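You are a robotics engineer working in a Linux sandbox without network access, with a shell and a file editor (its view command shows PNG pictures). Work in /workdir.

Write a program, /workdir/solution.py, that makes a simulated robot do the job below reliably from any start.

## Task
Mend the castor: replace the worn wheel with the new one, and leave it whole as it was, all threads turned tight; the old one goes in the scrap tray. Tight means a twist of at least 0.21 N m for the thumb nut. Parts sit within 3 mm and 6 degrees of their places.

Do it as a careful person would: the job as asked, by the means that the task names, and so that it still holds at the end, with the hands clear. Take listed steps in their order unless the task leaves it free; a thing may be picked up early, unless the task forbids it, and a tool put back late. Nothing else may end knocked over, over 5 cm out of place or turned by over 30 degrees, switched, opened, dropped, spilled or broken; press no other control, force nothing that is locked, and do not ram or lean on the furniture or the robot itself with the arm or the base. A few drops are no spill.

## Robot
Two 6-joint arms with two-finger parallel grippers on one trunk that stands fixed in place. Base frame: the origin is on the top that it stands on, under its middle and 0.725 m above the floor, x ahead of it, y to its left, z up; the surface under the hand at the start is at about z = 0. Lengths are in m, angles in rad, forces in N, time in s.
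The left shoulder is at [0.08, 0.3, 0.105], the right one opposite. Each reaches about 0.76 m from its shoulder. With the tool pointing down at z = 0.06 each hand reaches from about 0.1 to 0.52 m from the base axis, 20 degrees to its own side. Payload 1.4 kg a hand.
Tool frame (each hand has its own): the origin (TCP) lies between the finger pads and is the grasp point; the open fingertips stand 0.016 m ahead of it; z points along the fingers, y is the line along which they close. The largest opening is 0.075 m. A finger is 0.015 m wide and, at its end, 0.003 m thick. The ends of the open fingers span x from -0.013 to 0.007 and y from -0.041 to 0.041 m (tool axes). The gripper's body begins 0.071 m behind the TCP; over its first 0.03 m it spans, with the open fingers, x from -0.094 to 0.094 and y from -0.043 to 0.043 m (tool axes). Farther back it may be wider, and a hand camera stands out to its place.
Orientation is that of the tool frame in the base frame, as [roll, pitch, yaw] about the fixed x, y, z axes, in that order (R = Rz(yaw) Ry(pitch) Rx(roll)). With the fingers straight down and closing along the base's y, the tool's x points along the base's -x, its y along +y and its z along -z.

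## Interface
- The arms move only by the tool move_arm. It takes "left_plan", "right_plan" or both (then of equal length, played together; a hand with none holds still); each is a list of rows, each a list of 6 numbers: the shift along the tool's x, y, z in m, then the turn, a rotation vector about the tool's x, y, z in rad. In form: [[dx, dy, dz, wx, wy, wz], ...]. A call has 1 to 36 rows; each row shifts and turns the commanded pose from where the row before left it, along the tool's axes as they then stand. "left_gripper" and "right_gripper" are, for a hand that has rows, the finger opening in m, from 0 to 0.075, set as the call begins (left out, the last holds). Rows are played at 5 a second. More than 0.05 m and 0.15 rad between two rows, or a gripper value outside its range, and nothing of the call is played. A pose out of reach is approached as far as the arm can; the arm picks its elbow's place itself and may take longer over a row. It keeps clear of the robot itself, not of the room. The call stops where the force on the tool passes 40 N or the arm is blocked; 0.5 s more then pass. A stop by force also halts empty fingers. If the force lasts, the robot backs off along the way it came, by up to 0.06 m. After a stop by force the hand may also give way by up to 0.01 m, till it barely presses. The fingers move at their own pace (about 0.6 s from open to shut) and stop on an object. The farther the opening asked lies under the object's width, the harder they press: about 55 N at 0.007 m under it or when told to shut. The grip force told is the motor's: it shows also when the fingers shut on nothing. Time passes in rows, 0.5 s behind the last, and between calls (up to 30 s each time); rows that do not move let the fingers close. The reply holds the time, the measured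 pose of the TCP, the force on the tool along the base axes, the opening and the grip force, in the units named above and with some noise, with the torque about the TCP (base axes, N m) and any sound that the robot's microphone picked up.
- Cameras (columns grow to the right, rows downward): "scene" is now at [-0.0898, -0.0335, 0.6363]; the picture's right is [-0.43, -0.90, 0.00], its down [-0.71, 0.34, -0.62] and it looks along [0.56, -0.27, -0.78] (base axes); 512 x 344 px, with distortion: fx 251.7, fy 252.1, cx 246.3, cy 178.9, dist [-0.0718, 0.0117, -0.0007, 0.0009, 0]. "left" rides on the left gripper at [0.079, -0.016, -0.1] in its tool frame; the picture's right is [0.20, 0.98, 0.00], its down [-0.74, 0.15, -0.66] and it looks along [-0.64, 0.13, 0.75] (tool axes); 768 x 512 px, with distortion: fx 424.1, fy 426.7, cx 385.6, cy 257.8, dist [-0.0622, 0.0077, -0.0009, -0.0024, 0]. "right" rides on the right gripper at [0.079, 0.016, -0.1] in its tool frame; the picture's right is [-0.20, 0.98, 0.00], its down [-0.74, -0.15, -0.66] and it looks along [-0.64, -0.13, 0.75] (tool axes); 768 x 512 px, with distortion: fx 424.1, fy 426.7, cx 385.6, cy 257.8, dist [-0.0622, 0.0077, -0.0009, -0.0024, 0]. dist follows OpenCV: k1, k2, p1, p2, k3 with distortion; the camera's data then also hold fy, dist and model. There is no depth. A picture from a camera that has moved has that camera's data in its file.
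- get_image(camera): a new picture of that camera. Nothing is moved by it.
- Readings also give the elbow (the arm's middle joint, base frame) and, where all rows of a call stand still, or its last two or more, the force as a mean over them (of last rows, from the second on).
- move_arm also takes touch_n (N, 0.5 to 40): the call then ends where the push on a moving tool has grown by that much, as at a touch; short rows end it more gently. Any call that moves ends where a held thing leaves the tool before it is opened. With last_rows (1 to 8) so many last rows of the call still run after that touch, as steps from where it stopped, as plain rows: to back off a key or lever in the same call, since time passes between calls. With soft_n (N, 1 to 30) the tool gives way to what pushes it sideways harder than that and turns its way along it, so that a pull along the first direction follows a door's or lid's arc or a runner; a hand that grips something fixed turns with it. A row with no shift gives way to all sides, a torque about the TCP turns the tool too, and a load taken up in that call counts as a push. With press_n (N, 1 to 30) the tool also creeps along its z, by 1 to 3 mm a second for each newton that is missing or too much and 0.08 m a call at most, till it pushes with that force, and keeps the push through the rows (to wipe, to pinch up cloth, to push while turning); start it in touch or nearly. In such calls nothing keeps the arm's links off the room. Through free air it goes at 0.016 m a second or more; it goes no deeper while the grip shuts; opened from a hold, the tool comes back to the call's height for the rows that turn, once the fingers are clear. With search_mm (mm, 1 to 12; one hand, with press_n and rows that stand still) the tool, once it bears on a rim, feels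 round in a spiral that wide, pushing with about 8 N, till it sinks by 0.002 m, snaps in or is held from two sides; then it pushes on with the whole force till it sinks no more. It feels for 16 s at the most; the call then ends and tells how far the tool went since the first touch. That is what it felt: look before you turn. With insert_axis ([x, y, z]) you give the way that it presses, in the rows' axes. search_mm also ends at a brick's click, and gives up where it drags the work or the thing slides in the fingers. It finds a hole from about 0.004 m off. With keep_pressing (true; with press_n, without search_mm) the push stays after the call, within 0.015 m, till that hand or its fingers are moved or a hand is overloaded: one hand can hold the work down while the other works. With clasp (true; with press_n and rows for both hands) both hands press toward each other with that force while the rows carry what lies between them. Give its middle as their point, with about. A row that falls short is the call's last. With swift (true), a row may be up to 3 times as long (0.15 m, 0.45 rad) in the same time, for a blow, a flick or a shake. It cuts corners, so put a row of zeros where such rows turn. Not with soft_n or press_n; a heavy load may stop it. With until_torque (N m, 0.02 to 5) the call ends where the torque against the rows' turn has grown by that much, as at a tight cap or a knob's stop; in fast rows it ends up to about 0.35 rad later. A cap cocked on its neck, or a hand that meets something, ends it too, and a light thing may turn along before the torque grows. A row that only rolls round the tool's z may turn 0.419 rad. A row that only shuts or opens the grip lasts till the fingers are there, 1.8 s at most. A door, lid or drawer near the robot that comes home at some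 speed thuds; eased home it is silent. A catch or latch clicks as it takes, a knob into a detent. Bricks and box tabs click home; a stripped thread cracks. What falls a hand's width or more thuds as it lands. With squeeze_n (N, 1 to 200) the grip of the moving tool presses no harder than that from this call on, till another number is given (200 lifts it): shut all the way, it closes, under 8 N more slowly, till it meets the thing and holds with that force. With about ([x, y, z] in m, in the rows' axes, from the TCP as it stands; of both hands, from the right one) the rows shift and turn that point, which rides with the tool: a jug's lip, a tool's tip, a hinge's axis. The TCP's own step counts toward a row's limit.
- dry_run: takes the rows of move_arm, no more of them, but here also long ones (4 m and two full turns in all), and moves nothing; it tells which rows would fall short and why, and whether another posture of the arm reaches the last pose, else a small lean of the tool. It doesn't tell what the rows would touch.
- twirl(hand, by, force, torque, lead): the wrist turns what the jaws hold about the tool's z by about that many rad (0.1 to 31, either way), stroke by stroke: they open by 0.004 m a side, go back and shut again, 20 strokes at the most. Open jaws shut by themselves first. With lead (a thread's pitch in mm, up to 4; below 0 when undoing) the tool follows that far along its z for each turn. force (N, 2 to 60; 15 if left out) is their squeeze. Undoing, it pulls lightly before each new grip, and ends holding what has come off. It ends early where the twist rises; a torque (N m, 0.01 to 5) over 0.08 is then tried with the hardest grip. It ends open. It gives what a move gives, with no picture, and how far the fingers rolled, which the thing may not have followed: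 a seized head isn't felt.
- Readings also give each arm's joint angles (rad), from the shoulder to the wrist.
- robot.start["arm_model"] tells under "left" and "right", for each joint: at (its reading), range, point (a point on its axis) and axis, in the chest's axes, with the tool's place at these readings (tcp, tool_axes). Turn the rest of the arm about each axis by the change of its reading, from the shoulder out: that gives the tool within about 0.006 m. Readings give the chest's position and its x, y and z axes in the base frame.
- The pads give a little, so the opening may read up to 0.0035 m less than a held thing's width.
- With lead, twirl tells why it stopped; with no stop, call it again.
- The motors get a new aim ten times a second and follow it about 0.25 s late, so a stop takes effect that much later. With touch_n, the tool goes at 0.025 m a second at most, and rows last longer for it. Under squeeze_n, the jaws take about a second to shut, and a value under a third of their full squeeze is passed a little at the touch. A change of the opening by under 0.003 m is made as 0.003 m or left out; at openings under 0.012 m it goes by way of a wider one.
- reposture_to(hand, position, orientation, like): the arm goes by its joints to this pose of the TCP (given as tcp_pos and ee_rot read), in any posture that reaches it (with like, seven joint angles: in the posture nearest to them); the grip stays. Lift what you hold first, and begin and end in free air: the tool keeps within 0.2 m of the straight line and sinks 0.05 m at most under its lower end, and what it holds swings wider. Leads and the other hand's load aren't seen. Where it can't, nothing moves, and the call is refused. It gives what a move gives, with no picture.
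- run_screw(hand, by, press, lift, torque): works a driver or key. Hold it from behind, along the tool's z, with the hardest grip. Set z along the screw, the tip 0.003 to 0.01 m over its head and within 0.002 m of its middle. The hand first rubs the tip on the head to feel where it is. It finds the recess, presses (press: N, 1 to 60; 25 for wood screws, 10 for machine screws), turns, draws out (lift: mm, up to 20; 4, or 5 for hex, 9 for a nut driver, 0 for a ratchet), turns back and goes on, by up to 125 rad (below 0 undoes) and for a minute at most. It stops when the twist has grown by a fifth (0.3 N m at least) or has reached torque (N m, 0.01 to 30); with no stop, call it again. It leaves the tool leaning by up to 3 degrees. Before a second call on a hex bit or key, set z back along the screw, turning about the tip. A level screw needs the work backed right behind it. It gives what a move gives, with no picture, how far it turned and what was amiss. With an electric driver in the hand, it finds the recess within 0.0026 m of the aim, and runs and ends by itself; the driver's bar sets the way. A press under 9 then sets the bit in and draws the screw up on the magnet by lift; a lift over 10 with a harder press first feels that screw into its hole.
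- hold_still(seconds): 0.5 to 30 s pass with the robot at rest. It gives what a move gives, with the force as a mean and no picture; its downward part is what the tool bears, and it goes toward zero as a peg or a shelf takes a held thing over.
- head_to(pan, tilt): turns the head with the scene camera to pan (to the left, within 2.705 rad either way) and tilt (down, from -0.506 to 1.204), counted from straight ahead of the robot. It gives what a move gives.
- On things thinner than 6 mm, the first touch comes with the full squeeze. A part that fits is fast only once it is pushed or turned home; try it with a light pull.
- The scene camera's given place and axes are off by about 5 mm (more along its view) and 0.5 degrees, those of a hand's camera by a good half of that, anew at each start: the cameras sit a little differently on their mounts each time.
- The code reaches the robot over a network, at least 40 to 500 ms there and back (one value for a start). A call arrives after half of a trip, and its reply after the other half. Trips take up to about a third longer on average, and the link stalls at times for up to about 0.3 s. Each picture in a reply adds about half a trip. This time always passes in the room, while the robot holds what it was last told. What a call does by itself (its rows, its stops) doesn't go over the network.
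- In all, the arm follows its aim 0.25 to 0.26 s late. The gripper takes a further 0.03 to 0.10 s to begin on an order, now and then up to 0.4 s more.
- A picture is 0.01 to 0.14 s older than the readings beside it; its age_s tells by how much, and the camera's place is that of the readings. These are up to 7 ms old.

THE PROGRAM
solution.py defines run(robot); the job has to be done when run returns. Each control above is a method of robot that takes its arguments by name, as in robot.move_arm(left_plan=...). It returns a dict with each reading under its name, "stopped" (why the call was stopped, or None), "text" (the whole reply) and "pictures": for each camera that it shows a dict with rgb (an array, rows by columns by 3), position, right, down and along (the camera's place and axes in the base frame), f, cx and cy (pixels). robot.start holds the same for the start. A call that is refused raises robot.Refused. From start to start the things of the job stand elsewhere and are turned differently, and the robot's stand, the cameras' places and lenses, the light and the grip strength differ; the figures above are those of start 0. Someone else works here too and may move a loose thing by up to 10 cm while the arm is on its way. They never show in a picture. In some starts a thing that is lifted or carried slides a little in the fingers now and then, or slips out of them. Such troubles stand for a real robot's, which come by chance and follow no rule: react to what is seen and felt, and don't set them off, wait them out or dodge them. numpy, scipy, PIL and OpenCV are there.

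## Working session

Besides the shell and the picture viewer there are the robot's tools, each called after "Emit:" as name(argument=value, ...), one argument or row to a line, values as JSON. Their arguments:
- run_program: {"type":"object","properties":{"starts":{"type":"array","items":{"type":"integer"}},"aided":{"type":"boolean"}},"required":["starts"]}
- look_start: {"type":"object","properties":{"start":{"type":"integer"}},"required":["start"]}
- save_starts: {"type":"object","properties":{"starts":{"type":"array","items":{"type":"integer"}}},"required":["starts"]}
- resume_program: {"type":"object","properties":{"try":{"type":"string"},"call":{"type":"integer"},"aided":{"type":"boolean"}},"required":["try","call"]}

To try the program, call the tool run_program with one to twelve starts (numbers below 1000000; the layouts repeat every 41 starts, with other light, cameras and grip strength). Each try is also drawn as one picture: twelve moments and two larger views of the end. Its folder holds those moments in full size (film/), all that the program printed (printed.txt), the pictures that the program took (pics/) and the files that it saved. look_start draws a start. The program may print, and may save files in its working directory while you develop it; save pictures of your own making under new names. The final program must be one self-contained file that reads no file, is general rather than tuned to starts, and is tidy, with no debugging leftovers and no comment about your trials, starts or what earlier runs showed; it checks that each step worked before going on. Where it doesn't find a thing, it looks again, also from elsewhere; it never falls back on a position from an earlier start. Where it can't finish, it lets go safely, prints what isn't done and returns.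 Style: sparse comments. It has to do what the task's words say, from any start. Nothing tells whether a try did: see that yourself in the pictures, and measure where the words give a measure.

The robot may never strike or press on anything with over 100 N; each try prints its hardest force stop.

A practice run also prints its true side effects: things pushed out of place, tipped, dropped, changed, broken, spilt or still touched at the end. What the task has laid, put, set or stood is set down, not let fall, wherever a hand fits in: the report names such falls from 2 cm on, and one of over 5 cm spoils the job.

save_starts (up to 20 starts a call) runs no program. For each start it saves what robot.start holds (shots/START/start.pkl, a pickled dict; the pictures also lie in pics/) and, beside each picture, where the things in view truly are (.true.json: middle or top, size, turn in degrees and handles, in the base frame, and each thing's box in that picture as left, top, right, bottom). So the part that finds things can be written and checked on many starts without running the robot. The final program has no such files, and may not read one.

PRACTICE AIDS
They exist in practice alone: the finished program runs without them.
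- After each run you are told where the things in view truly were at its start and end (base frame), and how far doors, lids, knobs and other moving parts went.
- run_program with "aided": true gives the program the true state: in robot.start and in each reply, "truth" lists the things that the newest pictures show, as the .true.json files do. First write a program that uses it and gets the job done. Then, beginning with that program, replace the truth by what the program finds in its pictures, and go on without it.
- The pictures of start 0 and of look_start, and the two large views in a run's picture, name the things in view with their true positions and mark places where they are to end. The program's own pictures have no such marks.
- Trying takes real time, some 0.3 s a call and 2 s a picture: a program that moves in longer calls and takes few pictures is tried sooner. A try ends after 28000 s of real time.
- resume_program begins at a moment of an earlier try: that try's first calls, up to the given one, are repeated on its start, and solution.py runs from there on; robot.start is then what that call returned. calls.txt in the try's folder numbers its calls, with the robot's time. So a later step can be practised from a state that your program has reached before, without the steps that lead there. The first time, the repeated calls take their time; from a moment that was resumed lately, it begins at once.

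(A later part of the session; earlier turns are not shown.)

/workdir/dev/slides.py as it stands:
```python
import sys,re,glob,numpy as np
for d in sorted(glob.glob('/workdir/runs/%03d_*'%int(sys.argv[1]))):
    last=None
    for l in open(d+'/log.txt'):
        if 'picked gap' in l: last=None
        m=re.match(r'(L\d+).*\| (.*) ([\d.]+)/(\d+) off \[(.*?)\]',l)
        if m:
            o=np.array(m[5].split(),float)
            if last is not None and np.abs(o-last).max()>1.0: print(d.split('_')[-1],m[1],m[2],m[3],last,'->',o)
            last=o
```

```bash
cd /workdir; sed -n 1,300p sol/e.py
```

```text
# ---------------------------------------------------------------- the job

HIGH = 0.148
SWING = 105
CLIMB = 0.00125 * 2 * SWING / 360
THREAD = 0.0072
TIGHT = 0.45
YAWS = 0, 30, -30, 60, -60, 72, -72, 90, -90


class Job(Bench):
    def __init__(self, robot):
        super().__init__(robot)
        self.nuts = self.rear_nut, self.axle_nut
        self.busy = None
        self.blocked, self.failed = [], []
        self.steps = [(self.remove, p) for p in (self.cap, self.axle_nut, self.rear_nut, self.plate, self.spacer)]
        self.steps += [(self.scrap, self.worn)]
        self.steps += [(self.install, p) for p in (self.new, self.spacer, self.plate, *self.nuts, self.cap)]
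        self.steps += [(self.check, self.worn)]

    # ---- moving about

    def raised(self, arm, T):
        """This pose, high enough for the hand and its load to pass over the castor."""
        hang = 0.016
        if arm.load:
            hang = arm.load.tips + 0.016 + 0.15 * arm.load.radius
        return arm.leaning(moved(T, Z * max(0, HIGH + hang - T[2, 3])))

    def travel(self, arm, goal, gap=None):
        if self.busy not in (None, arm):
            self.rest(self.busy)
        self.busy, arm.descent, here = arm, [], arm.at()
        if apart(here[:3, 3], goal[:3, 3]) > 0.025 or abs(wrap(heading_of(goal) - heading_of(here))) > 0.5:
            top = self.raised(arm, here)
            if top[2, 3] > here[2, 3] + 0.004:
                low = moved(here, Z * min(0.03, top[2, 3] - here[2, 3]))
                arm.must(arm.go(arm.leaning(low), top, step=0.025))
            arm.must(arm.go(self.raised(arm, goal), gap=gap))
        arm.must(arm.go(goal, step=0.02, gap=gap))

    def rest(self, arm):
        shoulder = arm.pivots[0]
        self.busy = arm
        self.travel(arm, arm.overlook(shoulder * [1, 1.15, 0] + 0.16 * X, 0.17))
        self.busy = None

    def clear(self, arm, T, part, margin):
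        """Whether the hand at this pose keeps off the robot, the leaflet, the board's edge and all things."""
        hand = hand_points(part.gap)
        points, as_read = apply(T, hand), apply(arm.forward(arm.solve(T))[0], hand)
        return (apart(points, 0).min() > 0.07
                and all(apart(as_read, a.pivots[0]).min() > 0.076 + 2 * np.clip(margin, -0.003, 0.007)
                        for a in self.arms)
                and (apply(inv(self.castor), points) @ [1, 0, -0.36]).max() < 0.145
                and (self.on_board(points[points[:, 2] < 0.007]) < -margin).all()
                and not any(shape.holds(place, points, margin) for shape, place in self.obstacles(part)))

    # ---- finding

    def survey(self):
        for arm in self.arms:
            pic = Picture(self.robot.start['pictures'][arm.name])
            for _ in range(3):
                if self.measure_mount(arm, pic):
                    break
                self.rest(arm)
                pic = self.picture(arm.name)
            else:
                raise Trouble(f'the {arm.name} camera does not show the fingers')
        for arm in self.arms:
            self.rest(arm)
        for pan, down in ((0, 1.0), (-0.4, 1.0), (0.4, 1.0), (0, 0.7)):
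            self.now = self.robot.head_to(pan=pan, tilt=down)
            view = self.measure_castor(self.picture('scene'))
            if view:
                break
        else:
            raise Trouble('the castor was not found')
        self.search(view, self.new)
        self.search(view, self.tray)
        for arm, thing in ((self.left, self.new), (self.right, self.tray)):
            hidden = arm.at()[:3, 3]
            self.calibrate(arm)
            self.find(thing, hidden)

    def calibrate(self, arm):
        target = apply(self.castor, (0, -0.03, 0.08))
        target -= 0.03 * unit((target - arm.pivots[0]) * [1, 1, 0])
        good = 0
        for yaw, distance in ((0, 0.14), (-50, 0.12), (50, 0.12), (0, 0.11), (-25, 0.15), (25, 0.15)):
            self.travel(arm, arm.overlook(target, distance if good else max(distance, 0.14), yaw * DEG))
            self.look(arm)
            good += arm.fit.score > 0.5
            if good == 3:
                return
        raise Trouble(f'the {arm.name} camera does not show the castor')

    def inspect(self, point):
        """A view of this place on the table, from the nearer hand."""
        arm = next((a for a in self.arms if a.load), None)
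        arm = arm or min(self.arms, key=lambda a: apart(a.pivots[0], point))
        out = (point - arm.pivots[0]) * [1, 1, 0]
        target = arm.pivots[0] * [1, 1, 0] + unit(out) * np.clip(np.linalg.norm(out) - 0.03, 0.16, 0.45)
        self.travel(arm, self.raised(arm, arm.overlook(target, 0.18)))
        return self.look(arm)

    def find(self, thing, hint=None):
        """Look for a thing where it was last seen, then all over the bench."""
        if thing.pose is not None or hint is None:
            hint = (self.castor if thing.pose is None else thing.pose)[:3, 3]
        places = [apply(self.castor, (x, y, 0)) for x in (-0.13, 0.04) for y in np.linspace(-0.42, 0.42, 7)]
        places = [p for p in places if apart(p, 0) > 0.15]
        for place in [hint] * (thing.pose is not None) + sorted(places, key=lambda p: apart(p, hint)):
            view = self.inspect(place)
            if thing.pose is not None and self.locate(view, thing) and thing.fit.score > 0.55:
                return
            if self.search(view, thing) and self.locate(self.inspect(thing.pose[:3, 3]), thing):
                return
        thing.pose = None
        raise Trouble(f'the {thing.name} was not found')

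    # ---- planning

    def seat(self, part, z=None):
        """The part's pose on its stud."""
        return self.castor @ pose(p=[*part.seat[:2], part.seat[2] + part.proud if z is None else z])

    def serves(self, arm, part, P, offset, rise, margin, spare=0.03):
        """Whether the hand fits around the part at P and can lift it from there."""
        G = P @ inv(offset)
        if any(apart(G[:3, 3], F[:3, 3]) < 0.012 and np.abs(G - F).max() < 0.12 for F in self.failed):
            return False
        return arm.reaches(G, moved(G, Z * rise), margin=spare) and self.clear(arm, G, part, margin)

    def facing(self, arm, part, P, offset, rise, margin, spare=0.03, yaws=YAWS):
        """P, turned about its own axis as far as the part's symmetry lets it, to suit the hand. Else None."""
        ahead = arm.azimuth(P[:3, 3]) - bearing(P[:3, 1])
        turns = ahead + np.array(yaws) * DEG
        if part is self.plate:
            turns = sorted((0, np.pi), key=lambda turn: abs(wrap(turn - ahead)))
        poses = (P @ pose(rot(Z * turn)) for turn in turns)
        return next((Q for Q in poses if self.serves(arm, part, Q, offset, rise, margin, spare)), None)

    def on_stud(self, arm, part, offset, spare):
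        rise = part.free + 0.004 - part.seat[2] - part.proud
        return self.facing(arm, part, self.seat(part), offset, rise, -0.004, spare, [0])

    def in_tray(self, arm, offset):
        return self.facing(arm, self.worn, pose(p=self.tray.pose[:3, 3] + Z * 0.004), offset, 0.04, 0)

    def room(self, part, P, margin):
        """Whether the part can lie level and free at P."""
        points = apply(P, part.shape.edges[::4, :3])
        inside = self.on_board(points)
        return ((inside.min() > 0.012 or inside.max() < -0.02)
                and apart(points, self.tray.pose[:3, 3]).min() > self.tray.radius
                and all(apart(P[:3, 3], place) > 0.08 for place in self.blocked)
                and not any(shape.holds(place, points, margin) for shape, place in self.obstacles(part)))

    def parking(self, arm, part, offset):
        """A free place near the castor for a part that is held so. Else None."""
        spots = [self.ground(apply(self.castor, (x, y, 0))) for x in np.arange(-0.2, 0.1, 0.018)
                 for y in np.arange(-0.42, 0.43, 0.02)]
        spots = [p for p in spots if apart(p, 0) > 0.13 and apart(p, arm.pivots[0]) < 0.52
                 and min(apart(p, a.pivots[0]) for a in self.arms) > 0.19]
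        home = self.seat(part)[:3, 3]
        for spot in sorted(spots, key=lambda p: apart(p, home) + 0.3 * apart(p, arm.pivots[0])):
            for yaw in np.array([0, 30, -30, 60, -60]) * DEG:
                Q = standing(spot, arm.azimuth(spot) + yaw)
                if self.room(part, Q, 0.025) and self.serves(arm, part, Q, offset, 0.04, 0.014):
                    return Q

    def plan(self, part):
        """The arm, grip and pose to take a part by: with the least lean that serves both ends of its way.

        Failing that, a lying part is taken in any way, to be put down and gripped anew."""
        start, crowded = self.seat(part) if part.seated else part.pose, []
        demands = [(True, 0.007, 0.14), (True, 0.007, 0.04), (True, 0.002, 0.04), (False, 0.007, 0),
                   (False, 0.002, 0), (True, -0.002, 0.04), (False, -0.002, 0)]
        for direct, margin, spare in demands:
            for lean in np.arange(0, 40, 3) * DEG:
                for arm in sorted(self.arms, key=lambda a: apart(a.pivots[0], start[:3, 3])):
                    offset = part.hold(lean)
                    on_stud = self.on_stud(arm, part, offset, spare)
                    end = self.in_tray(arm, offset) if part is self.worn else on_stud
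                    if arm in crowded or direct and end is None:
                        continue
                    Q = on_stud if part.seated else self.facing(arm, part, start, offset, 0.035, margin)
                    if Q is None:
                        continue
                    to_park = not direct or part.seated and part is not self.worn
                    if to_park and self.parking(arm, part, offset) is None:
                        crowded.append(arm)
                    else:
                        return arm, offset, Q
        raise Trouble(f'no hand can get at the {part.name}')

    # ---- handling

    def alike(self, part, P, Q):
        """P, turned about its own axis as near to Q as the part's symmetry lets it."""
        turn = bearing((inv(P) @ Q)[:3, 0])
        return P @ pose(rot(Z * (np.round(turn / np.pi) * np.pi if part is self.plate else turn)))

    def pick(self, part):
        """Take hold of a part, on its stud or on the table."""
        self.failed = []
        for _ in range(6):
            arm, offset, Q = self.plan(part)
            hover = part.height - part.tips + 0.012
            self.travel(arm, arm.leaning(moved(Q @ inv(offset), Z * hover)), part.gap)
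            for rise in (0.006, 0) if part.seated else (0.006, 0, None):
                view = self.look(arm)
                if not part.seated:
                    if not self.locate(view, part):
                        self.trace(part, view)
                        break
                    if apart(Q[:3, 3], part.pose[:3, 3]) > 0.012:
                        break
                    Q = self.alike(part, part.pose, Q)
                if rise is not None and not arm.settle(moved(Q @ inv(offset), Z * rise), 0.001 + rise / 4):
                    self.failed.append(Q @ inv(offset))
                    break
            else:
                if not part.seated:
                    arm.grip(part, 6)
                if arm.grip(part, part.squeeze, -0.0002):
                    arm.load, part.pose, self.failed = part, None, []
                    part.offset = part.gripped = inv(arm.at()) @ Q
                    return arm
                arm.open(part.gap)
            if self.busy is arm:
                self.lift(arm, hover)
        raise Trouble(f'the {part.name} could not be gripped')

    def lift(self, arm, height):
        start = arm.at()
        rises = np.linspace(0, height, int(abs(height) / 0.012) + 2)[1:]
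        arm.go(*(arm.leaning(moved(start, Z * rise)) for rise in rises), step=0.005)

    def pull_off(self, arm):
        """Lift the held part off its stud. Tells whether it came off."""
        part = arm.load
        for _ in range(2):
            self.lift(arm, part.free + 0.012 - arm.holding()[2, 3])
            if arm.holding()[2, 3] > part.free + 0.003:
                part.proud = 0
                return True
        return False

    def take(self, part):
        """Pick a part up, and off its stud if it is on it."""
        arm = self.pick(part)
        seated, part.seated = part.seated, False
        self.look(arm)
        if not seated:
            self.lift(arm, 0.02)
        elif not self.pull_off(arm):
            raise Trouble(f'the {part.name} does not come off')
        return arm

    def lower(self, arm, P, low, step, steer=True):
        """Lower the held part along the upright through P. False if it bears before it is at low."""
        top = arm.holding()[2, 3]
        for z in np.linspace(top, low, max(1, round((top - low) / step)) + 1)[1:]:
            goal = arm.leaning(moved(P, Z * (z - P[2, 3])) @ inv(arm.load.offset))
            lag = (arm.aim - arm.reading())[:3, 3] + 0.3 * (arm.at() - goal)[:3, 3]
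            stop = arm.go(moved(goal, steer * np.clip(lag, -0.005, 0.005) * [1, 1, 0]), step=0.004)
            arm.descent.append(((arm.at() - goal)[2, 3], arm.sense('wrist_force')[2]))
            behind, push = arm.descent[-1] - np.median(arm.descent, axis=0)
            if TRACE: print('     z %.1f' % (z * 1e3), rel(self, arm.holding()[:3, 3]), arm.sense('wrist_force'), mm((arm.aim - arm.reading())[:3, 3]))
            if stop or behind > 0.006 or behind > 0.002 and push > 7:
                return False
        return True

    def let_go(self, arm):
        part = arm.load
        arm.go(moved(arm.at(), -0.0005 * Z))
        arm.open(part.gap)
        self.lift(arm, part.height - part.tips + 0.012)

    def set_down(self, arm, Q, hover=0.018):
        part = arm.load
        if Q is None:
            raise Trouble(f'there is no room to put the {part.name} down')
        self.blocked.append(Q[:3, 3])
        self.travel(arm, arm.leaning(moved(Q, Z * hover) @ inv(part.offset)))
        self.look(arm)
        self.lower(arm, Q, Q[2, 3] - 0.016, 0.0025)
        if arm.holding()[2, 3] > Q[2, 3] + 0.009:
            raise Trouble(f'the {part.name} came down on something')
        self.blocked.pop()
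        part.pose = moved(Q, (arm.holding() - Q)[:3, 3] * [1, 1, 0])
        self.let_go(arm)
        view = self.look(arm)
        if not self.locate(view, part):
            self.trace(part, view)
```

```bash
cd /workdir; sed -n 300,600p sol/e.py; cat dev/hook.py
```

```text
    def park(self, arm):
        self.set_down(arm, self.parking(arm, arm.load, arm.load.offset))

    def sidle(self, arm, P):
        """Look at the castor with the held wheel beside the axle, where it does not hide it."""
        out = (P[:3, 3] - arm.pivots[0]) * [1, 1, 0]
        beside = twist(np.r_[0, 0, 0, Z * 0.1 / np.linalg.norm(out)], arm.pivots[0]) @ moved(P, -0.04 * unit(out))
        arm.allow_for_sag()
        for z in (HIGH, 0.105):
            self.travel(arm, arm.leaning(moved(beside, Z * (z - P[2, 3])) @ inv(arm.load.offset)))
            self.look(arm)

    def thread_on(self, arm, low):
        """Bring the held part over its stud and lower it till it bears at this height.

        Where it bears too early, it is lifted and tried at the likeliest spot that is left."""
        part = arm.load
        P = self.on_stud(arm, part, part.offset, -0.01)
        if P is None:
            raise Trouble(f'the {part.name} sits badly in the fingers')
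        if isinstance(part, Wheel):
            self.sidle(arm, P)
        self.travel(arm, arm.leaning(moved(P, Z * (part.free + 0.015 - P[2, 3])) @ inv(part.offset)))
        self.look(arm)
        self.lower(arm, P, part.free + 0.004, 0.002)
        stages = [(part.free - 0.004, 0.0018, True), (part.entry + 0.005, 0.004, True),
                  (max(part.entry - 0.008, low - 0.002), 0.0018, True),
                  (low + 0.005, 0.006, False), (low - 0.012, 0.002, False)]
        spots = np.array([(x, y, 0) for x, y in product(np.linspace(-0.006, 0.006, 49), repeat=2)])
        odds, drift = (1 + (apart(spots, 0) / 0.002) ** 2) ** -2, 0
        for attempt in range(14):
            if attempt % 5 == 0:
                self.look(arm)
            spot = spots[odds.argmax()]
            Q = moved(P, spot - drift)
            for z, step, steer in stages:
                if z < arm.holding()[2, 3] - 0.001 and not self.lower(arm, Q, z, step, steer):
                    break
            borne = arm.holding()[:3, 3] - P[:3, 3] * [1, 1, 0]
            if borne[2] < low + 0.003:
                return
            catch = 0.0025 if borne[2] > part.entry + 0.015 else 0.001
            odds = odds * (1 - 0.95 * np.exp(-(apart(spots, borne) / catch) ** 4))
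            drift = np.clip(drift + 0.4 * (borne - spot) * [1, 1, 0], -0.0015, 0.0015)
            self.lift(arm, 0.012)
            self.lower(arm, moved(P, spots[odds.argmax()] - drift), borne[2] + 0.006, 0.002)
        raise Trouble(f'the {part.name} does not go on')

    def push_home(self, arm):
        """Press the held cap down on the axle till it snaps on."""
        P, rest = self.on_stud(arm, self.cap, self.cap.offset, -1), np.median(arm.descent, axis=0)[1]
        for z in np.arange(arm.holding()[2, 3] - 0.003, 0.085, -0.0015):
            stop = arm.go(arm.leaning(moved(P, Z * (z - P[2, 3])) @ inv(self.cap.offset)))
            if TRACE: print('     push %.1f' % (z * 1e3), rel(self, arm.holding()[:3, 3]), arm.sense('wrist_force'))
            if stop or arm.sense('wrist_force')[2] > min(rest + (16 if arm.snapped else 30), 36):
                break

    def standing_proud(self, arm, part):
        """By how much a part stands over its seat. None if it is not seen on its stud."""
        view, fits = self.look(arm), []
        screens = self.screens(view, part)
        for z in np.arange(part.seat[2], part.free, 0.004):
            fits.append(refine(view.pic, part.shape, view.T @ self.seat(part, z), screens, part.middle,
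                               [0.0005, 0.0005, 0.004, 0.01, 0.01, 0.01], axes=view.T[:3, :3], widest=4))
        fit = max(fits, key=lambda f: f.merit)
        part.fit = fit  # DEV
        if fit.score > 0.45:
            return (inv(view.T) @ fit.pose)[2, 3] - part.seat[2]

    def confirm(self, arm, part, proud, tolerance):
        seen = self.standing_proud(arm, part)
        if seen is None or not -0.004 < seen - proud < tolerance:
            raise Trouble(f'the {part.name} is not in its place')

    # ---- threads

    def nut_grip(self, arm, nut, z, yaw):
        point = self.seat(nut, z)[:3, 3]
        return arm.leaning(standing(point, arm.azimuth(point) + yaw * DEG) @ inv(nut.hold(0)))

    def swing(self, arm, nut, end, pace, climb=0.0, **options):
        """Turn the hand about the nut's stud to this yaw, by pace a row, in degrees."""
        start = wrap(heading_of(arm.at()) - arm.azimuth(arm.at()[:3, 3])) / DEG
        z, shares = self.seat(nut)[2, 3], np.linspace(0, 1, int(abs(end - start) / pace) + 2)[1:]
        path = [self.nut_grip(arm, nut, z + climb * k, start + (end - start) * k) for k in shares]
        if pace > 8:
            return arm.go(*path, turn=0.44, swift=True, **options)
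        return arm.go(*path, turn=0.149, **options)

    def straddle(self, nut):
        """Bring the nearer hand down around a nut."""
        P = self.seat(nut)
        arm = min(self.arms, key=lambda a: apart(a.pivots[0], P[:3, 3]))
        self.travel(arm, self.nut_grip(arm, nut, P[2, 3] + 0.025, 0), nut.gap)
        for rise in (0.006, 0):
            self.look(arm)
            if not arm.settle(self.nut_grip(arm, nut, P[2, 3] + rise, 0), 0.001 + rise / 4):
                raise Trouble(f'the hand does not get down around the {nut.name}')
        return arm

    def regrip(self, arm, nut, yaw, squeeze):
        arm.must(self.swing(arm, nut, yaw, 21))
        if not arm.grip(nut, squeeze):
            raise Trouble(f'the fingers missed the {nut.name}')

    def unscrew(self, nut):
        arm = self.straddle(nut)
        for stroke in range(20):
            self.regrip(arm, nut, -SWING, 45 if nut.proud < 2 * CLIMB else nut.squeeze)
            arm.must(self.swing(arm, nut, SWING, 15 if stroke else 8, CLIMB))
            nut.proud, free = min(nut.proud + CLIMB, THREAD), False
            if nut.proud >= THREAD:
                before = arm.at()[2, 3]
                arm.go(self.nut_grip(arm, nut, self.seat(nut)[2, 3] + 0.005, SWING), step=0.002)
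                free = arm.at()[2, 3] - before > 0.0025
                if TRACE: state(arm, 'test %d %.1f' % (stroke, (arm.at()[2, 3] - before) * 1e3))
                arm.go(self.nut_grip(arm, nut, self.seat(nut)[2, 3], SWING), step=0.002)
            arm.open(nut.width + 0.012)
            if free:
                self.swing(arm, nut, 0, 21)
                return
        raise Trouble(f'the {nut.name} does not come loose')

    def screw(self, nut):
        arm = self.straddle(nut)
        for stroke in range(20):
            self.regrip(arm, nut, SWING, nut.squeeze)
            press = 0.002 if stroke < 2 else 0
            nut.proud -= press
            snug = self.swing(arm, nut, -SWING, 8, -CLIMB, until_torque=0.2)
            nut.proud = max(0, nut.proud + press - CLIMB)
            arm.open(nut.width + 0.012)
            if snug and self.tighten(arm, nut):
                nut.proud = 0
                self.swing(arm, nut, 0, 21)
                self.lift(arm, 0.025)
                return self.confirm(arm, nut, 0, 0.0015)
        raise Trouble(f'the {nut.name} does not get tight')

    def tighten(self, arm, nut):
        self.regrip(arm, nut, 45, 50)
        stop = self.swing(arm, nut, -45, 2.6, until_torque=TIGHT)
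        if TRACE: state(arm, 'tight yaw %.1f' % yaw(arm))
        arm.open(nut.width + 0.012)
        return bool(stop) and 'torque' in stop

    # ---- the steps

    def remove(self, part):
        if part in self.nuts and part.seated:
            self.unscrew(part)
        if part.seated or part.pose[2, 3] > 0.02:
            self.park(self.take(part))

    def scrapped(self):
        P = self.worn.pose
        return P is not None and apart(P[:3, 3], self.tray.pose[:3, 3]) < 0.03 and tilt(P) < 7 * DEG

    def scrap(self, wheel):
        self.find(self.tray)
        if not self.scrapped():
            arm = self.take(wheel)
            self.set_down(arm, self.in_tray(arm, wheel.offset), 0.035)
        if not self.scrapped():
            raise Trouble('the worn wheel does not lie in the scrap tray')

    def check(self, wheel):
        self.find(wheel)
        self.scrap(wheel)

    def mount(self, arm):
        part = arm.load
        proud = THREAD if part in self.nuts else 0
        arm.snapped = False
        self.thread_on(arm, part.seat[2] + (0.002 if part is self.cap else proud))
        if part is self.cap:
            self.push_home(arm)
        part.seated, part.proud = True, proud
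        self.let_go(arm)
        self.confirm(arm, part, proud, 0.0005 if part is self.cap and not arm.snapped else 0.002)

    def install(self, part):
        if not part.seated or part is self.cap or part.proud > 0.002 + THREAD * (part in self.nuts):
            arm = self.take(part)
            if self.on_stud(arm, part, part.offset, -0.01) is None:
                self.park(arm)
                arm = self.take(part)
            self.mount(arm)
        if part in self.nuts:
            self.screw(part)

    # ---- when something goes wrong

    def trace(self, part, view=None):
        """Find out where a lying part has got to."""
        if view is None or not self.search(view, part):
            self.find(part)

    def put_aside(self, arm):
        """Park the held part, or leave it on its stud if it sticks there."""
        part, P = arm.load, arm.holding()
        if apart(P[:3, 3], self.seat(part)[:3, 3]) < 0.008 and P[2, 3] < part.free and not self.pull_off(arm):
            part.seated, part.proud = True, max(0, arm.holding()[2, 3] - part.seat[2])
            return self.let_go(arm)
        part.seated, part.proud = False, 0
        if part is self.worn and not self.new.seated and self.on_stud(arm, part, part.offset, 0) is not None:
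            self.mount(arm)
        else:
            self.park(arm)

    def recover(self, part):
        """Get back to an empty hand and a known place of the part."""
        arm = self.busy or self.right
        if arm.load and not arm.lost():
            try:
                return self.put_aside(arm)
            except Slipped as trouble:
                print(f'{trouble}.')
        if arm.load:
            part.pose = standing(self.ground(arm.holding()[:3, 3]), 0)
        arm.open(max(part.gap, arm.sense('finger_gap')))
        self.lift(arm, 0.03)
        point = self.seat(part, 0.11)[:3, 3]
        self.travel(arm, self.raised(arm, arm.overlook(point, 0.07)))
        part.seated = False
        proud = self.standing_proud(arm, part)
        if proud is not None and not self.taken_by_other(part):
            part.seated, part.proud, part.pose = True, max(0, proud), None
        else:
            part.proud = 0
            self.find(part)

    def taken_by_other(self, part):
        return any(p.seated and p is not part and (p.seat == part.seat).all() for p in self.parts)

    def persist(self, step, part):
        failed = False
        for _ in range(8):
            try:
                if failed:
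                    self.recover(part)
                return step(part)
            except (Trouble, self.robot.Refused) as trouble:
                print(f'Trying again: {trouble}.')
                failed = True
        raise Trouble(f'the {part.name} failed too often')

    def mend(self):
        self.survey()
        while self.steps:
            self.persist(*self.steps[0])
            del self.steps[0]

    def withdraw(self):
        for arm in self.arms:
            try:
                if arm.load and not arm.lost():
                    self.put_aside(arm)
                elif self.busy is arm:
                    arm.open(0.075)
                self.rest(arm)
            except (Trouble, self.robot.Refused) as trouble:
                print(f'The {arm.name} arm stays where it is: {trouble}.')


def run(robot):
    job = Job(robot)
    try:
        job.mend()
        print('The castor has its new wheel, and the worn one is in the scrap tray.')
    except (Trouble, robot.Refused) as trouble:
        left = ', '.join(f'{step.__name__} the {part.name}' for step, part in job.steps)
        print(f'Stopped: {trouble}. Not done: {left}.')
    job.withdraw()


# ======== DEV ========
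import pickle,sys,time
np.set_printoptions(suppress=True,linewidth=200)
_print=print; _log=open('log.txt','w')
def print(*a,**k):
    _print(*a,file=_log,flush=True)
    if str(a[0]).startswith(('Trying','Stopped','The ','@')): _print(*a)
def mm(v): return np.round(np.asarray(v)*1e3,1)+0.
def dg(v): return np.round(np.degrees(v),1)+0.
class D: n=0; truth=None; last=None; dump=True; calls=0
def _axle(j):
    for t in D.truth or []:
        if 'fork' in t['name']: D.ax=np.array([t['centre'][0],t['centre'][1]+.063,0])
    return getattr(D,'ax',j.castor[:3,3])
D.axle=_axle
def extra(now): return [l for l in now['text'].split('\n') if not l.startswith(('stopped','left_','right_','clock','chest','head pan','truth')) and 'joints allow' not in l and 'stops so far' not in l]
def rel(j,p): return mm(np.asarray(p)-j.castor[:3,3])
def _picture(self,camera):
    r=self.robot.get_image(camera=camera); D.truth=r.get('truth'); D.last=r['pictures'][camera]; return Picture(D.last)
Job.picture=_picture
_look=Job.look
def look(self,arm,without=None):
    T0=arm.at(); v=_look(self,arm,without); T=arm.at(); f=arm.fit
    s='L%d %s t%.0f sc %.2f/%d inn %s %s tcp %s'%(D.n,arm.name[0],self.now['clock'],f.score,f.hits,mm((T-T0)[:3,3]),dg(np.linalg.norm(log(T[:3,:3]@T0[:3,:3].T))),rel(self,T[:3,3]))
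    if arm.load: p=arm.load; P=T@p.offset; s+=' | %s %.2f/%d off %s at %s tilt %s'%(p.name,p.fit.score,p.fit.hits,mm(p.offset[:3,3]),rel(self,P[:3,3]),dg(P[:2,2]))
    print(s)
    if D.dump: pickle.dump(dict(pic=D.last,cam=arm.name,truth=D.truth,M=arm.mount,T=v.T,castor=self.castor,gap=float(arm.sense('finger_gap')),load=arm.load and (arm.load.name,arm.load.offset),parts={p.name:(p.seated,p.pose) for p in self.parts},seats={p.name:p.seat+Z*p.proud for p in self.parts},tray=self.tray.pose),open('p%03d.pkl'%D.n,'wb'))
    D.n+=1; return v
Job.look=look
_play=Arm.play
def play(self,rows,gap=None,**o):
    r=_play(self,rows,gap,**o); e=extra(self.job.now)
    if r or e: print('   !',str(r)[:150],e)
    return r
Arm.play=play
def state(a,tag=''):
    j=a.job; T=a.at()
    print(tag,'t%.1f'%j.now['clock'],'tcp',rel(j,T[:3,3]),'part',rel(j,(T@a.load.offset)[:3,3]) if a.load else '','F',a.sense('wrist_force'),'Tq',a.sense('ft_torque'),'gap',a.sense('finger_gap'),'lag',mm((a.aim-a.reading())[:3,3]))
def show(j,*keys):
    for t in D.truth or []:
        if 'centre' in t and any(k in t['name'] for k in keys): print('     truth',t['name'],mm(np.array(t['centre'])-D.axle(j)),t.get('yaw'),t.get('tilt'))
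def save(j,name):
    idx=lambda v:('@part',j.parts.index(v)) if isinstance(v,Part) else ('@arm',v.name) if isinstance(v,Arm) else v
    plain=lambda o:{k:idx(v) for k,v in o.__dict__.items() if not isinstance(v,(Shape,Fit,Job,View)) and k not in('robot','now','parts','arms','tray','nuts','descent','steps')}
    pickle.dump(dict(job=plain(j),left=plain(j.left),right=plain(j.right),parts=[plain(p) for p in j.parts+[j.tray]],n=D.n),open(name+'.state','wb')); print('SAVED',name,j.now['clock'])
def fresh(robot):
    st=robot.start; robot.start=dict(st,arm_model=pickle.load(open('/workdir/shots/0/start.pkl','rb'))['arm_model']); j=Job(robot); return j
def restore(robot,f):
    j=fresh(robot); d=pickle.load(open(f,'rb')); D.n=d['n']
    back=lambda v:(j.parts[v[1]] if v[0]=='@part' else getattr(j,v[1])) if isinstance(v,tuple) and len(v)==2 and isinstance(v[0],str) and v[0][0]=='@' else v
    keep=('width','height','free','tips','squeeze','seat','entry','middle','gap','radius')
    for o,dd in [(j,d['job']),(j.left,d['left']),(j.right,d['right'])]+list(zip(j.parts+[j.tray],d['parts'])): o.__dict__.update({k:back(v) for k,v in dd.items() if k not in keep})
    return j

def _wrap(name,fmt):
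    f=getattr(Job,name)
    def g(self,*a,**k):
        r=f(self,*a,**k)
        try: print(fmt(self,r,*a))
        except Exception as e: print('fmt',name,e)
        return r
    setattr(Job,name,g)
def _th(j,r,v,t): return '   %s %s'%(t.name,'NOT FOUND' if not r else '%.2f/%d at %s tilt %s hd %s'%(t.fit.score if t.fit else -1,t.fit.hits if t.fit else -1,rel(j,t.pose[:3,3]),dg(t.pose[:2,2]),dg(bearing(t.pose[:3,1]))))
_wrap('locate',lambda j,r,v,t:'  loc'+_th(j,r,v,t)); _wrap('search',lambda j,r,v,t:'  search'+_th(j,r,v,t))
_wrap('plan',lambda j,r,p:'PLAN %s %s lean %s at %s yaw %s'%(p.name,r[0].name,dg(tilt(r[1])),rel(j,r[2][:3,3]),dg(wrap(bearing(r[2][:3,1])-r[0].azimuth(r[2][:3,3])))))
_wrap('parking',lambda j,r,a,*_:'PARK none' if r is None else 'PARK %s yaw %s'%(rel(j,r[:3,3]),dg(wrap(bearing(r[:3,1])-a.azimuth(r[:3,3])))))
_wrap('lower',lambda j,r,a,*_:'  lower %s -> %s F %s'%(r,rel(j,a.holding()[:3,3]),a.sense('wrist_force')))
_wrap('lift',lambda j,r,a,*_:'  lift %s -> %s F %s'%(r,rel(j,(a.holding() if a.load else a.at())[:3,3]),a.sense('wrist_force')))
_wrap('pick',lambda j,r,p:'  picked gap %.1f off %s'%(r.sense('finger_gap')*1e3,mm(p.offset[:3,3])))
def yaw(a): T=a.at(); return dg(wrap(heading_of(T)-a.azimuth(T[:3,3])))
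TRACE=False
_grip=Arm.grip
def grip(a,p,*s):
    r=_grip(a,p,*s)
    if not r: print('   GRIP gap',a.sense('finger_gap'))
    return r
Arm.grip=grip
_wrap('standing_proud',lambda j,r,a,p:'  proud %s %s %.2f/%d'%(p.name,None if r is None else mm(r),p.fit.score,p.fit.hits))
_persist=Job.persist
def persist(j,f,p):
    k=13-len(j.steps); print('STEP',k,f.__name__,p.name,'t%.0f'%j.now['clock'],'real %.0f'%(time.time()-D.t0),'cpu %.0f'%time.process_time()); save(j,'s%d'%k)
    _persist(j,f,p); show(j,p.name.split()[-1])
Job.persist=persist
D.t0=time.time()
_recover=Job.recover
def recover(j,p):
    print('RECOVER',p.name); save(j,'r%d'%D.n); show(j,p.name.split()[-1]); _recover(j,p); show(j,p.name.split()[-1])
Job.recover=recover
def steps(j,first=0,last=13):
    j.steps=j.steps[first:]
    for k in range(first,last): j.persist(*j.steps[0]); del j.steps[0]
    save(j,'end')

def auto(robot,run):
    import glob
    c=robot.start['clock']; best=[]
    for f in glob.glob('/workdir/runs/%s_start*/log.txt'%run):
        for l in open(f):
            if l.startswith('SAVED'): _,n,t=l.split(); best.append((abs(float(t)-c),f[:-7]+n+'.state'))
    print('@ restore',min(best),c); return restore(robot,min(best)[1])
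```

```bash
cd /workdir; ls runs | tr '\n' ' ' | cut -c1-1500; echo; ls runs/039_start125 | head -20; grep -h "loc   scrap tray\|loc   new wheel" runs/032_start*/log.txt | awk '{print $2,$3,$4}' | tr '\n' ';' | cut -c1-2500; cat dev/e15.py dev/e17.py dev/cn.sh dev/ev.sh
```

```text
004_start0 005_start3 006_start0 007_start0 008_start0 009_start0 010_start0 011_start0 012_start0 013_start0 014_start0 015_start0 016_start3 017_start3 018_start3 019_start3 020_start3 021_start3 022_start3 023_start3 024_start3 025_start1 025_start24 025_start6 026_start38 027_start1 027_start24 027_start38 027_start6 028_start3 029_start43 029_start45 029_start46 029_start48 029_start51 029_start55 029_start58 029_start59 029_start62 029_start72 029_start75 029_start78 030_start72 031_start72 032_start100 032_start101 032_start102 032_start103 032_start104 032_start105 032_start106 032_start113 032_start47 032_start65 032_start79 032_start99 033_start113 034_start105 035_start113 036_start105 037_start113 038_start0 038_start1 038_start17 038_start3 038_start34 038_start37 038_start4 038_start5 039_start120 039_start121 039_start122 039_start123 039_start124 039_start125 039_start126 039_start127 039_start128 039_start129 039_start130 039_start131 040_start125 041_start125 042_start125 043_start125 

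calls.txt
film
film.png
pics
printed.txt
solution.py
new wheel 0.73/369;scrap tray 0.91/104;scrap tray 0.90/93;new wheel 0.88/365;new wheel 0.84/330;new wheel 0.80/307;scrap tray 0.93/94;new wheel 0.90/526;scrap tray 0.79/92;scrap tray 0.91/97;new wheel 0.90/365;new wheel 0.87/352;new wheel 0.84/328;scrap tray 0.95/97;new wheel 0.84/434;scrap tray 0.83/93;scrap tray 0.87/86;new wheel 0.83/353;new wheel 0.84/343;new wheel 0.84/333;scrap tray 0.88/88;new wheel NOT;new wheel NOT;new wheel NOT;new wheel NOT;new wheel NOT;new wheel NOT;new wheel NOT;new wheel NOT;new wheel NOT;new wheel NOT;new wheel NOT;new wheel NOT;new wheel NOT;new wheel NOT;new wheel NOT;new wheel 0.76/446;scrap tray 0.92/89;scrap tray 0.89/82;new wheel NOT;new wheel NOT;new wheel 0.78/448;new wheel 0.76/336;new wheel 0.70/298;new wheel 0.71/300;scrap tray 0.94/88;new wheel 0.81/404;scrap tray 0.82/95;scrap tray 0.84/88;new wheel 0.75/307;new wheel 0.76/301;new wheel 0.78/301;new wheel 0.85/341;new wheel 0.50/203;new wheel 0.83/329;new wheel 0.84/331;scrap tray 0.85/90;new wheel 0.86/489;scrap tray 0.91/105;scrap tray 0.90/99;new wheel 0.84/361;new wheel 0.82/342;new wheel 0.82/336;scrap tray 0.89/98;new wheel 0.74/376;scrap tray 0.96/112;scrap tray 0.96/101;new wheel NOT;new wheel 0.61/238;new wheel 0.69/257;new wheel 0.72/261;new wheel 0.82/319;new wheel 0.86/359;new wheel 0.83/338;new wheel 0.83/327;scrap tray 0.93/98;new wheel NOT;new wheel 0.46/221;new wheel 0.84/443;scrap tray 0.95/88;scrap tray 0.93/83;new wheel 0.81/359;new wheel 0.73/307;new wheel 0.80/331;scrap tray 0.96/87;new wheel 0.89/502;scrap tray 0.92/107;scrap tray 0.90/96;new wheel 0.87/371;new wheel 0.84/347;new wheel 0.83/337;scrap tray 0.92/99;new wheel 0.75/314;scrap tray 0.87/91;scrap tray 0.91/89;new wheel 0.54/224;new wheel 0.87/351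;new wheel 0.87/343;scrap tray 0.93/89;new wheel 0.86/491;scrap tray 0.95/112;scrap tray 0.96/103;new wheel 0.80/322;new wheel 0.75/292;new wheel 0.63/238;scrap tray 0.94/101;

def run(robot):
    j=auto(robot,'032')
    steps(j,6,7)

def run(robot):
    j=Job(robot); j.survey(); rng=np.random.default_rng(int(abs(j.castor[0,3])*1e7))
    for k,part in enumerate((j.cap,j.axle_nut,j.rear_nut,j.plate,j.spacer,j.worn)):
        try:
            if part in j.nuts: j.unscrew(part)
            arm=j.take(part); n=rng.integers(0,3)
            if n: arm.go(j.raised(arm,arm.at()))
            a=rng.uniform(0,6.28); d=(0.002,0.006,0.03)[n]
            arm.go(arm.leaning(moved(arm.at(),rot(Z*a)@X*d)))
            at=rel(j,arm.holding()[:3,3]); w=arm.sense('finger_gap'); arm.load=None
            arm.play([STILL],w+.004); arm.play([STILL]*3,part.gap)
            j.lift(arm,.03); j.travel(arm,j.raised(arm,arm.overlook(j.seat(part,.11)[:3,3],.07)))
            save(j,'d%d'%k); j.look(arm)
            key=part.name.split()[-1] if part is not j.worn else 'worn'
            print('@',part.name,n,at,[(mm(np.array(t['centre'])-D.axle(j)).astype(int).tolist(),t.get('tilt')) for t in D.truth if key in t['name'] and 'centre' in t],'L%d'%(D.n-1))
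            j.travel(arm,j.raised(arm,arm.overlook(apply(j.castor,(-.06,-.04,0)),.2))); j.look(arm)
            print('@    ',[(mm(np.array(t['centre'])-D.axle(j)).astype(int).tolist(),t.get('tilt')) for t in D.truth if key in t['name'] and 'centre' in t])
            if part in (j.plate,j.spacer):
                j.recover(part); j.remove(part)
        except Trouble as t:
            print('@ trouble',part.name,t)
            if part in (j.plate,j.spacer): break
#!/bin/bash
# list call numbers of saved states: cn.sh RUN START
d=$(ls -d /workdir/runs/$(printf %03d $1)_start$2 | head -1)
python3 - $d <<'P'
import sys,os
d=sys.argv[1]; L=[l.split() for l in open(d+'/calls.txt') if l.strip()[0].isdigit()]
f=d+'/log.txt' if os.path.exists(d+'/log.txt') else d+'/printed.txt'
out=[]
for l in open(f):
    if l.startswith('SAVED'):
        _,n,t=l.split(); k=[i for i,c in enumerate(L) if c[3]!='get_image' and float(c[1])<=float(t)+.051][-1]; out.append('%s:%s'%(n,L[k][0]))
print(d.split('/')[-1],*out)
P
#!/bin/bash
for d in /workdir/runs/$(printf %03d $1)_*; do echo "== ${d##*/} taps $(awk '/^STEP/{s=$2} /lower False/{n[s]++} END{for(k=6;k<12;k++) printf "%d ",n[k]}' $d/log.txt)"; grep -nE "^(Trying|Stopped|Traceback)|NOT FOUND|GRIP|slipped|reach" $d/log.txt | cut -c1-130 | head -${2:-12}; done
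python3 /workdir/dev/slides.py $1
```

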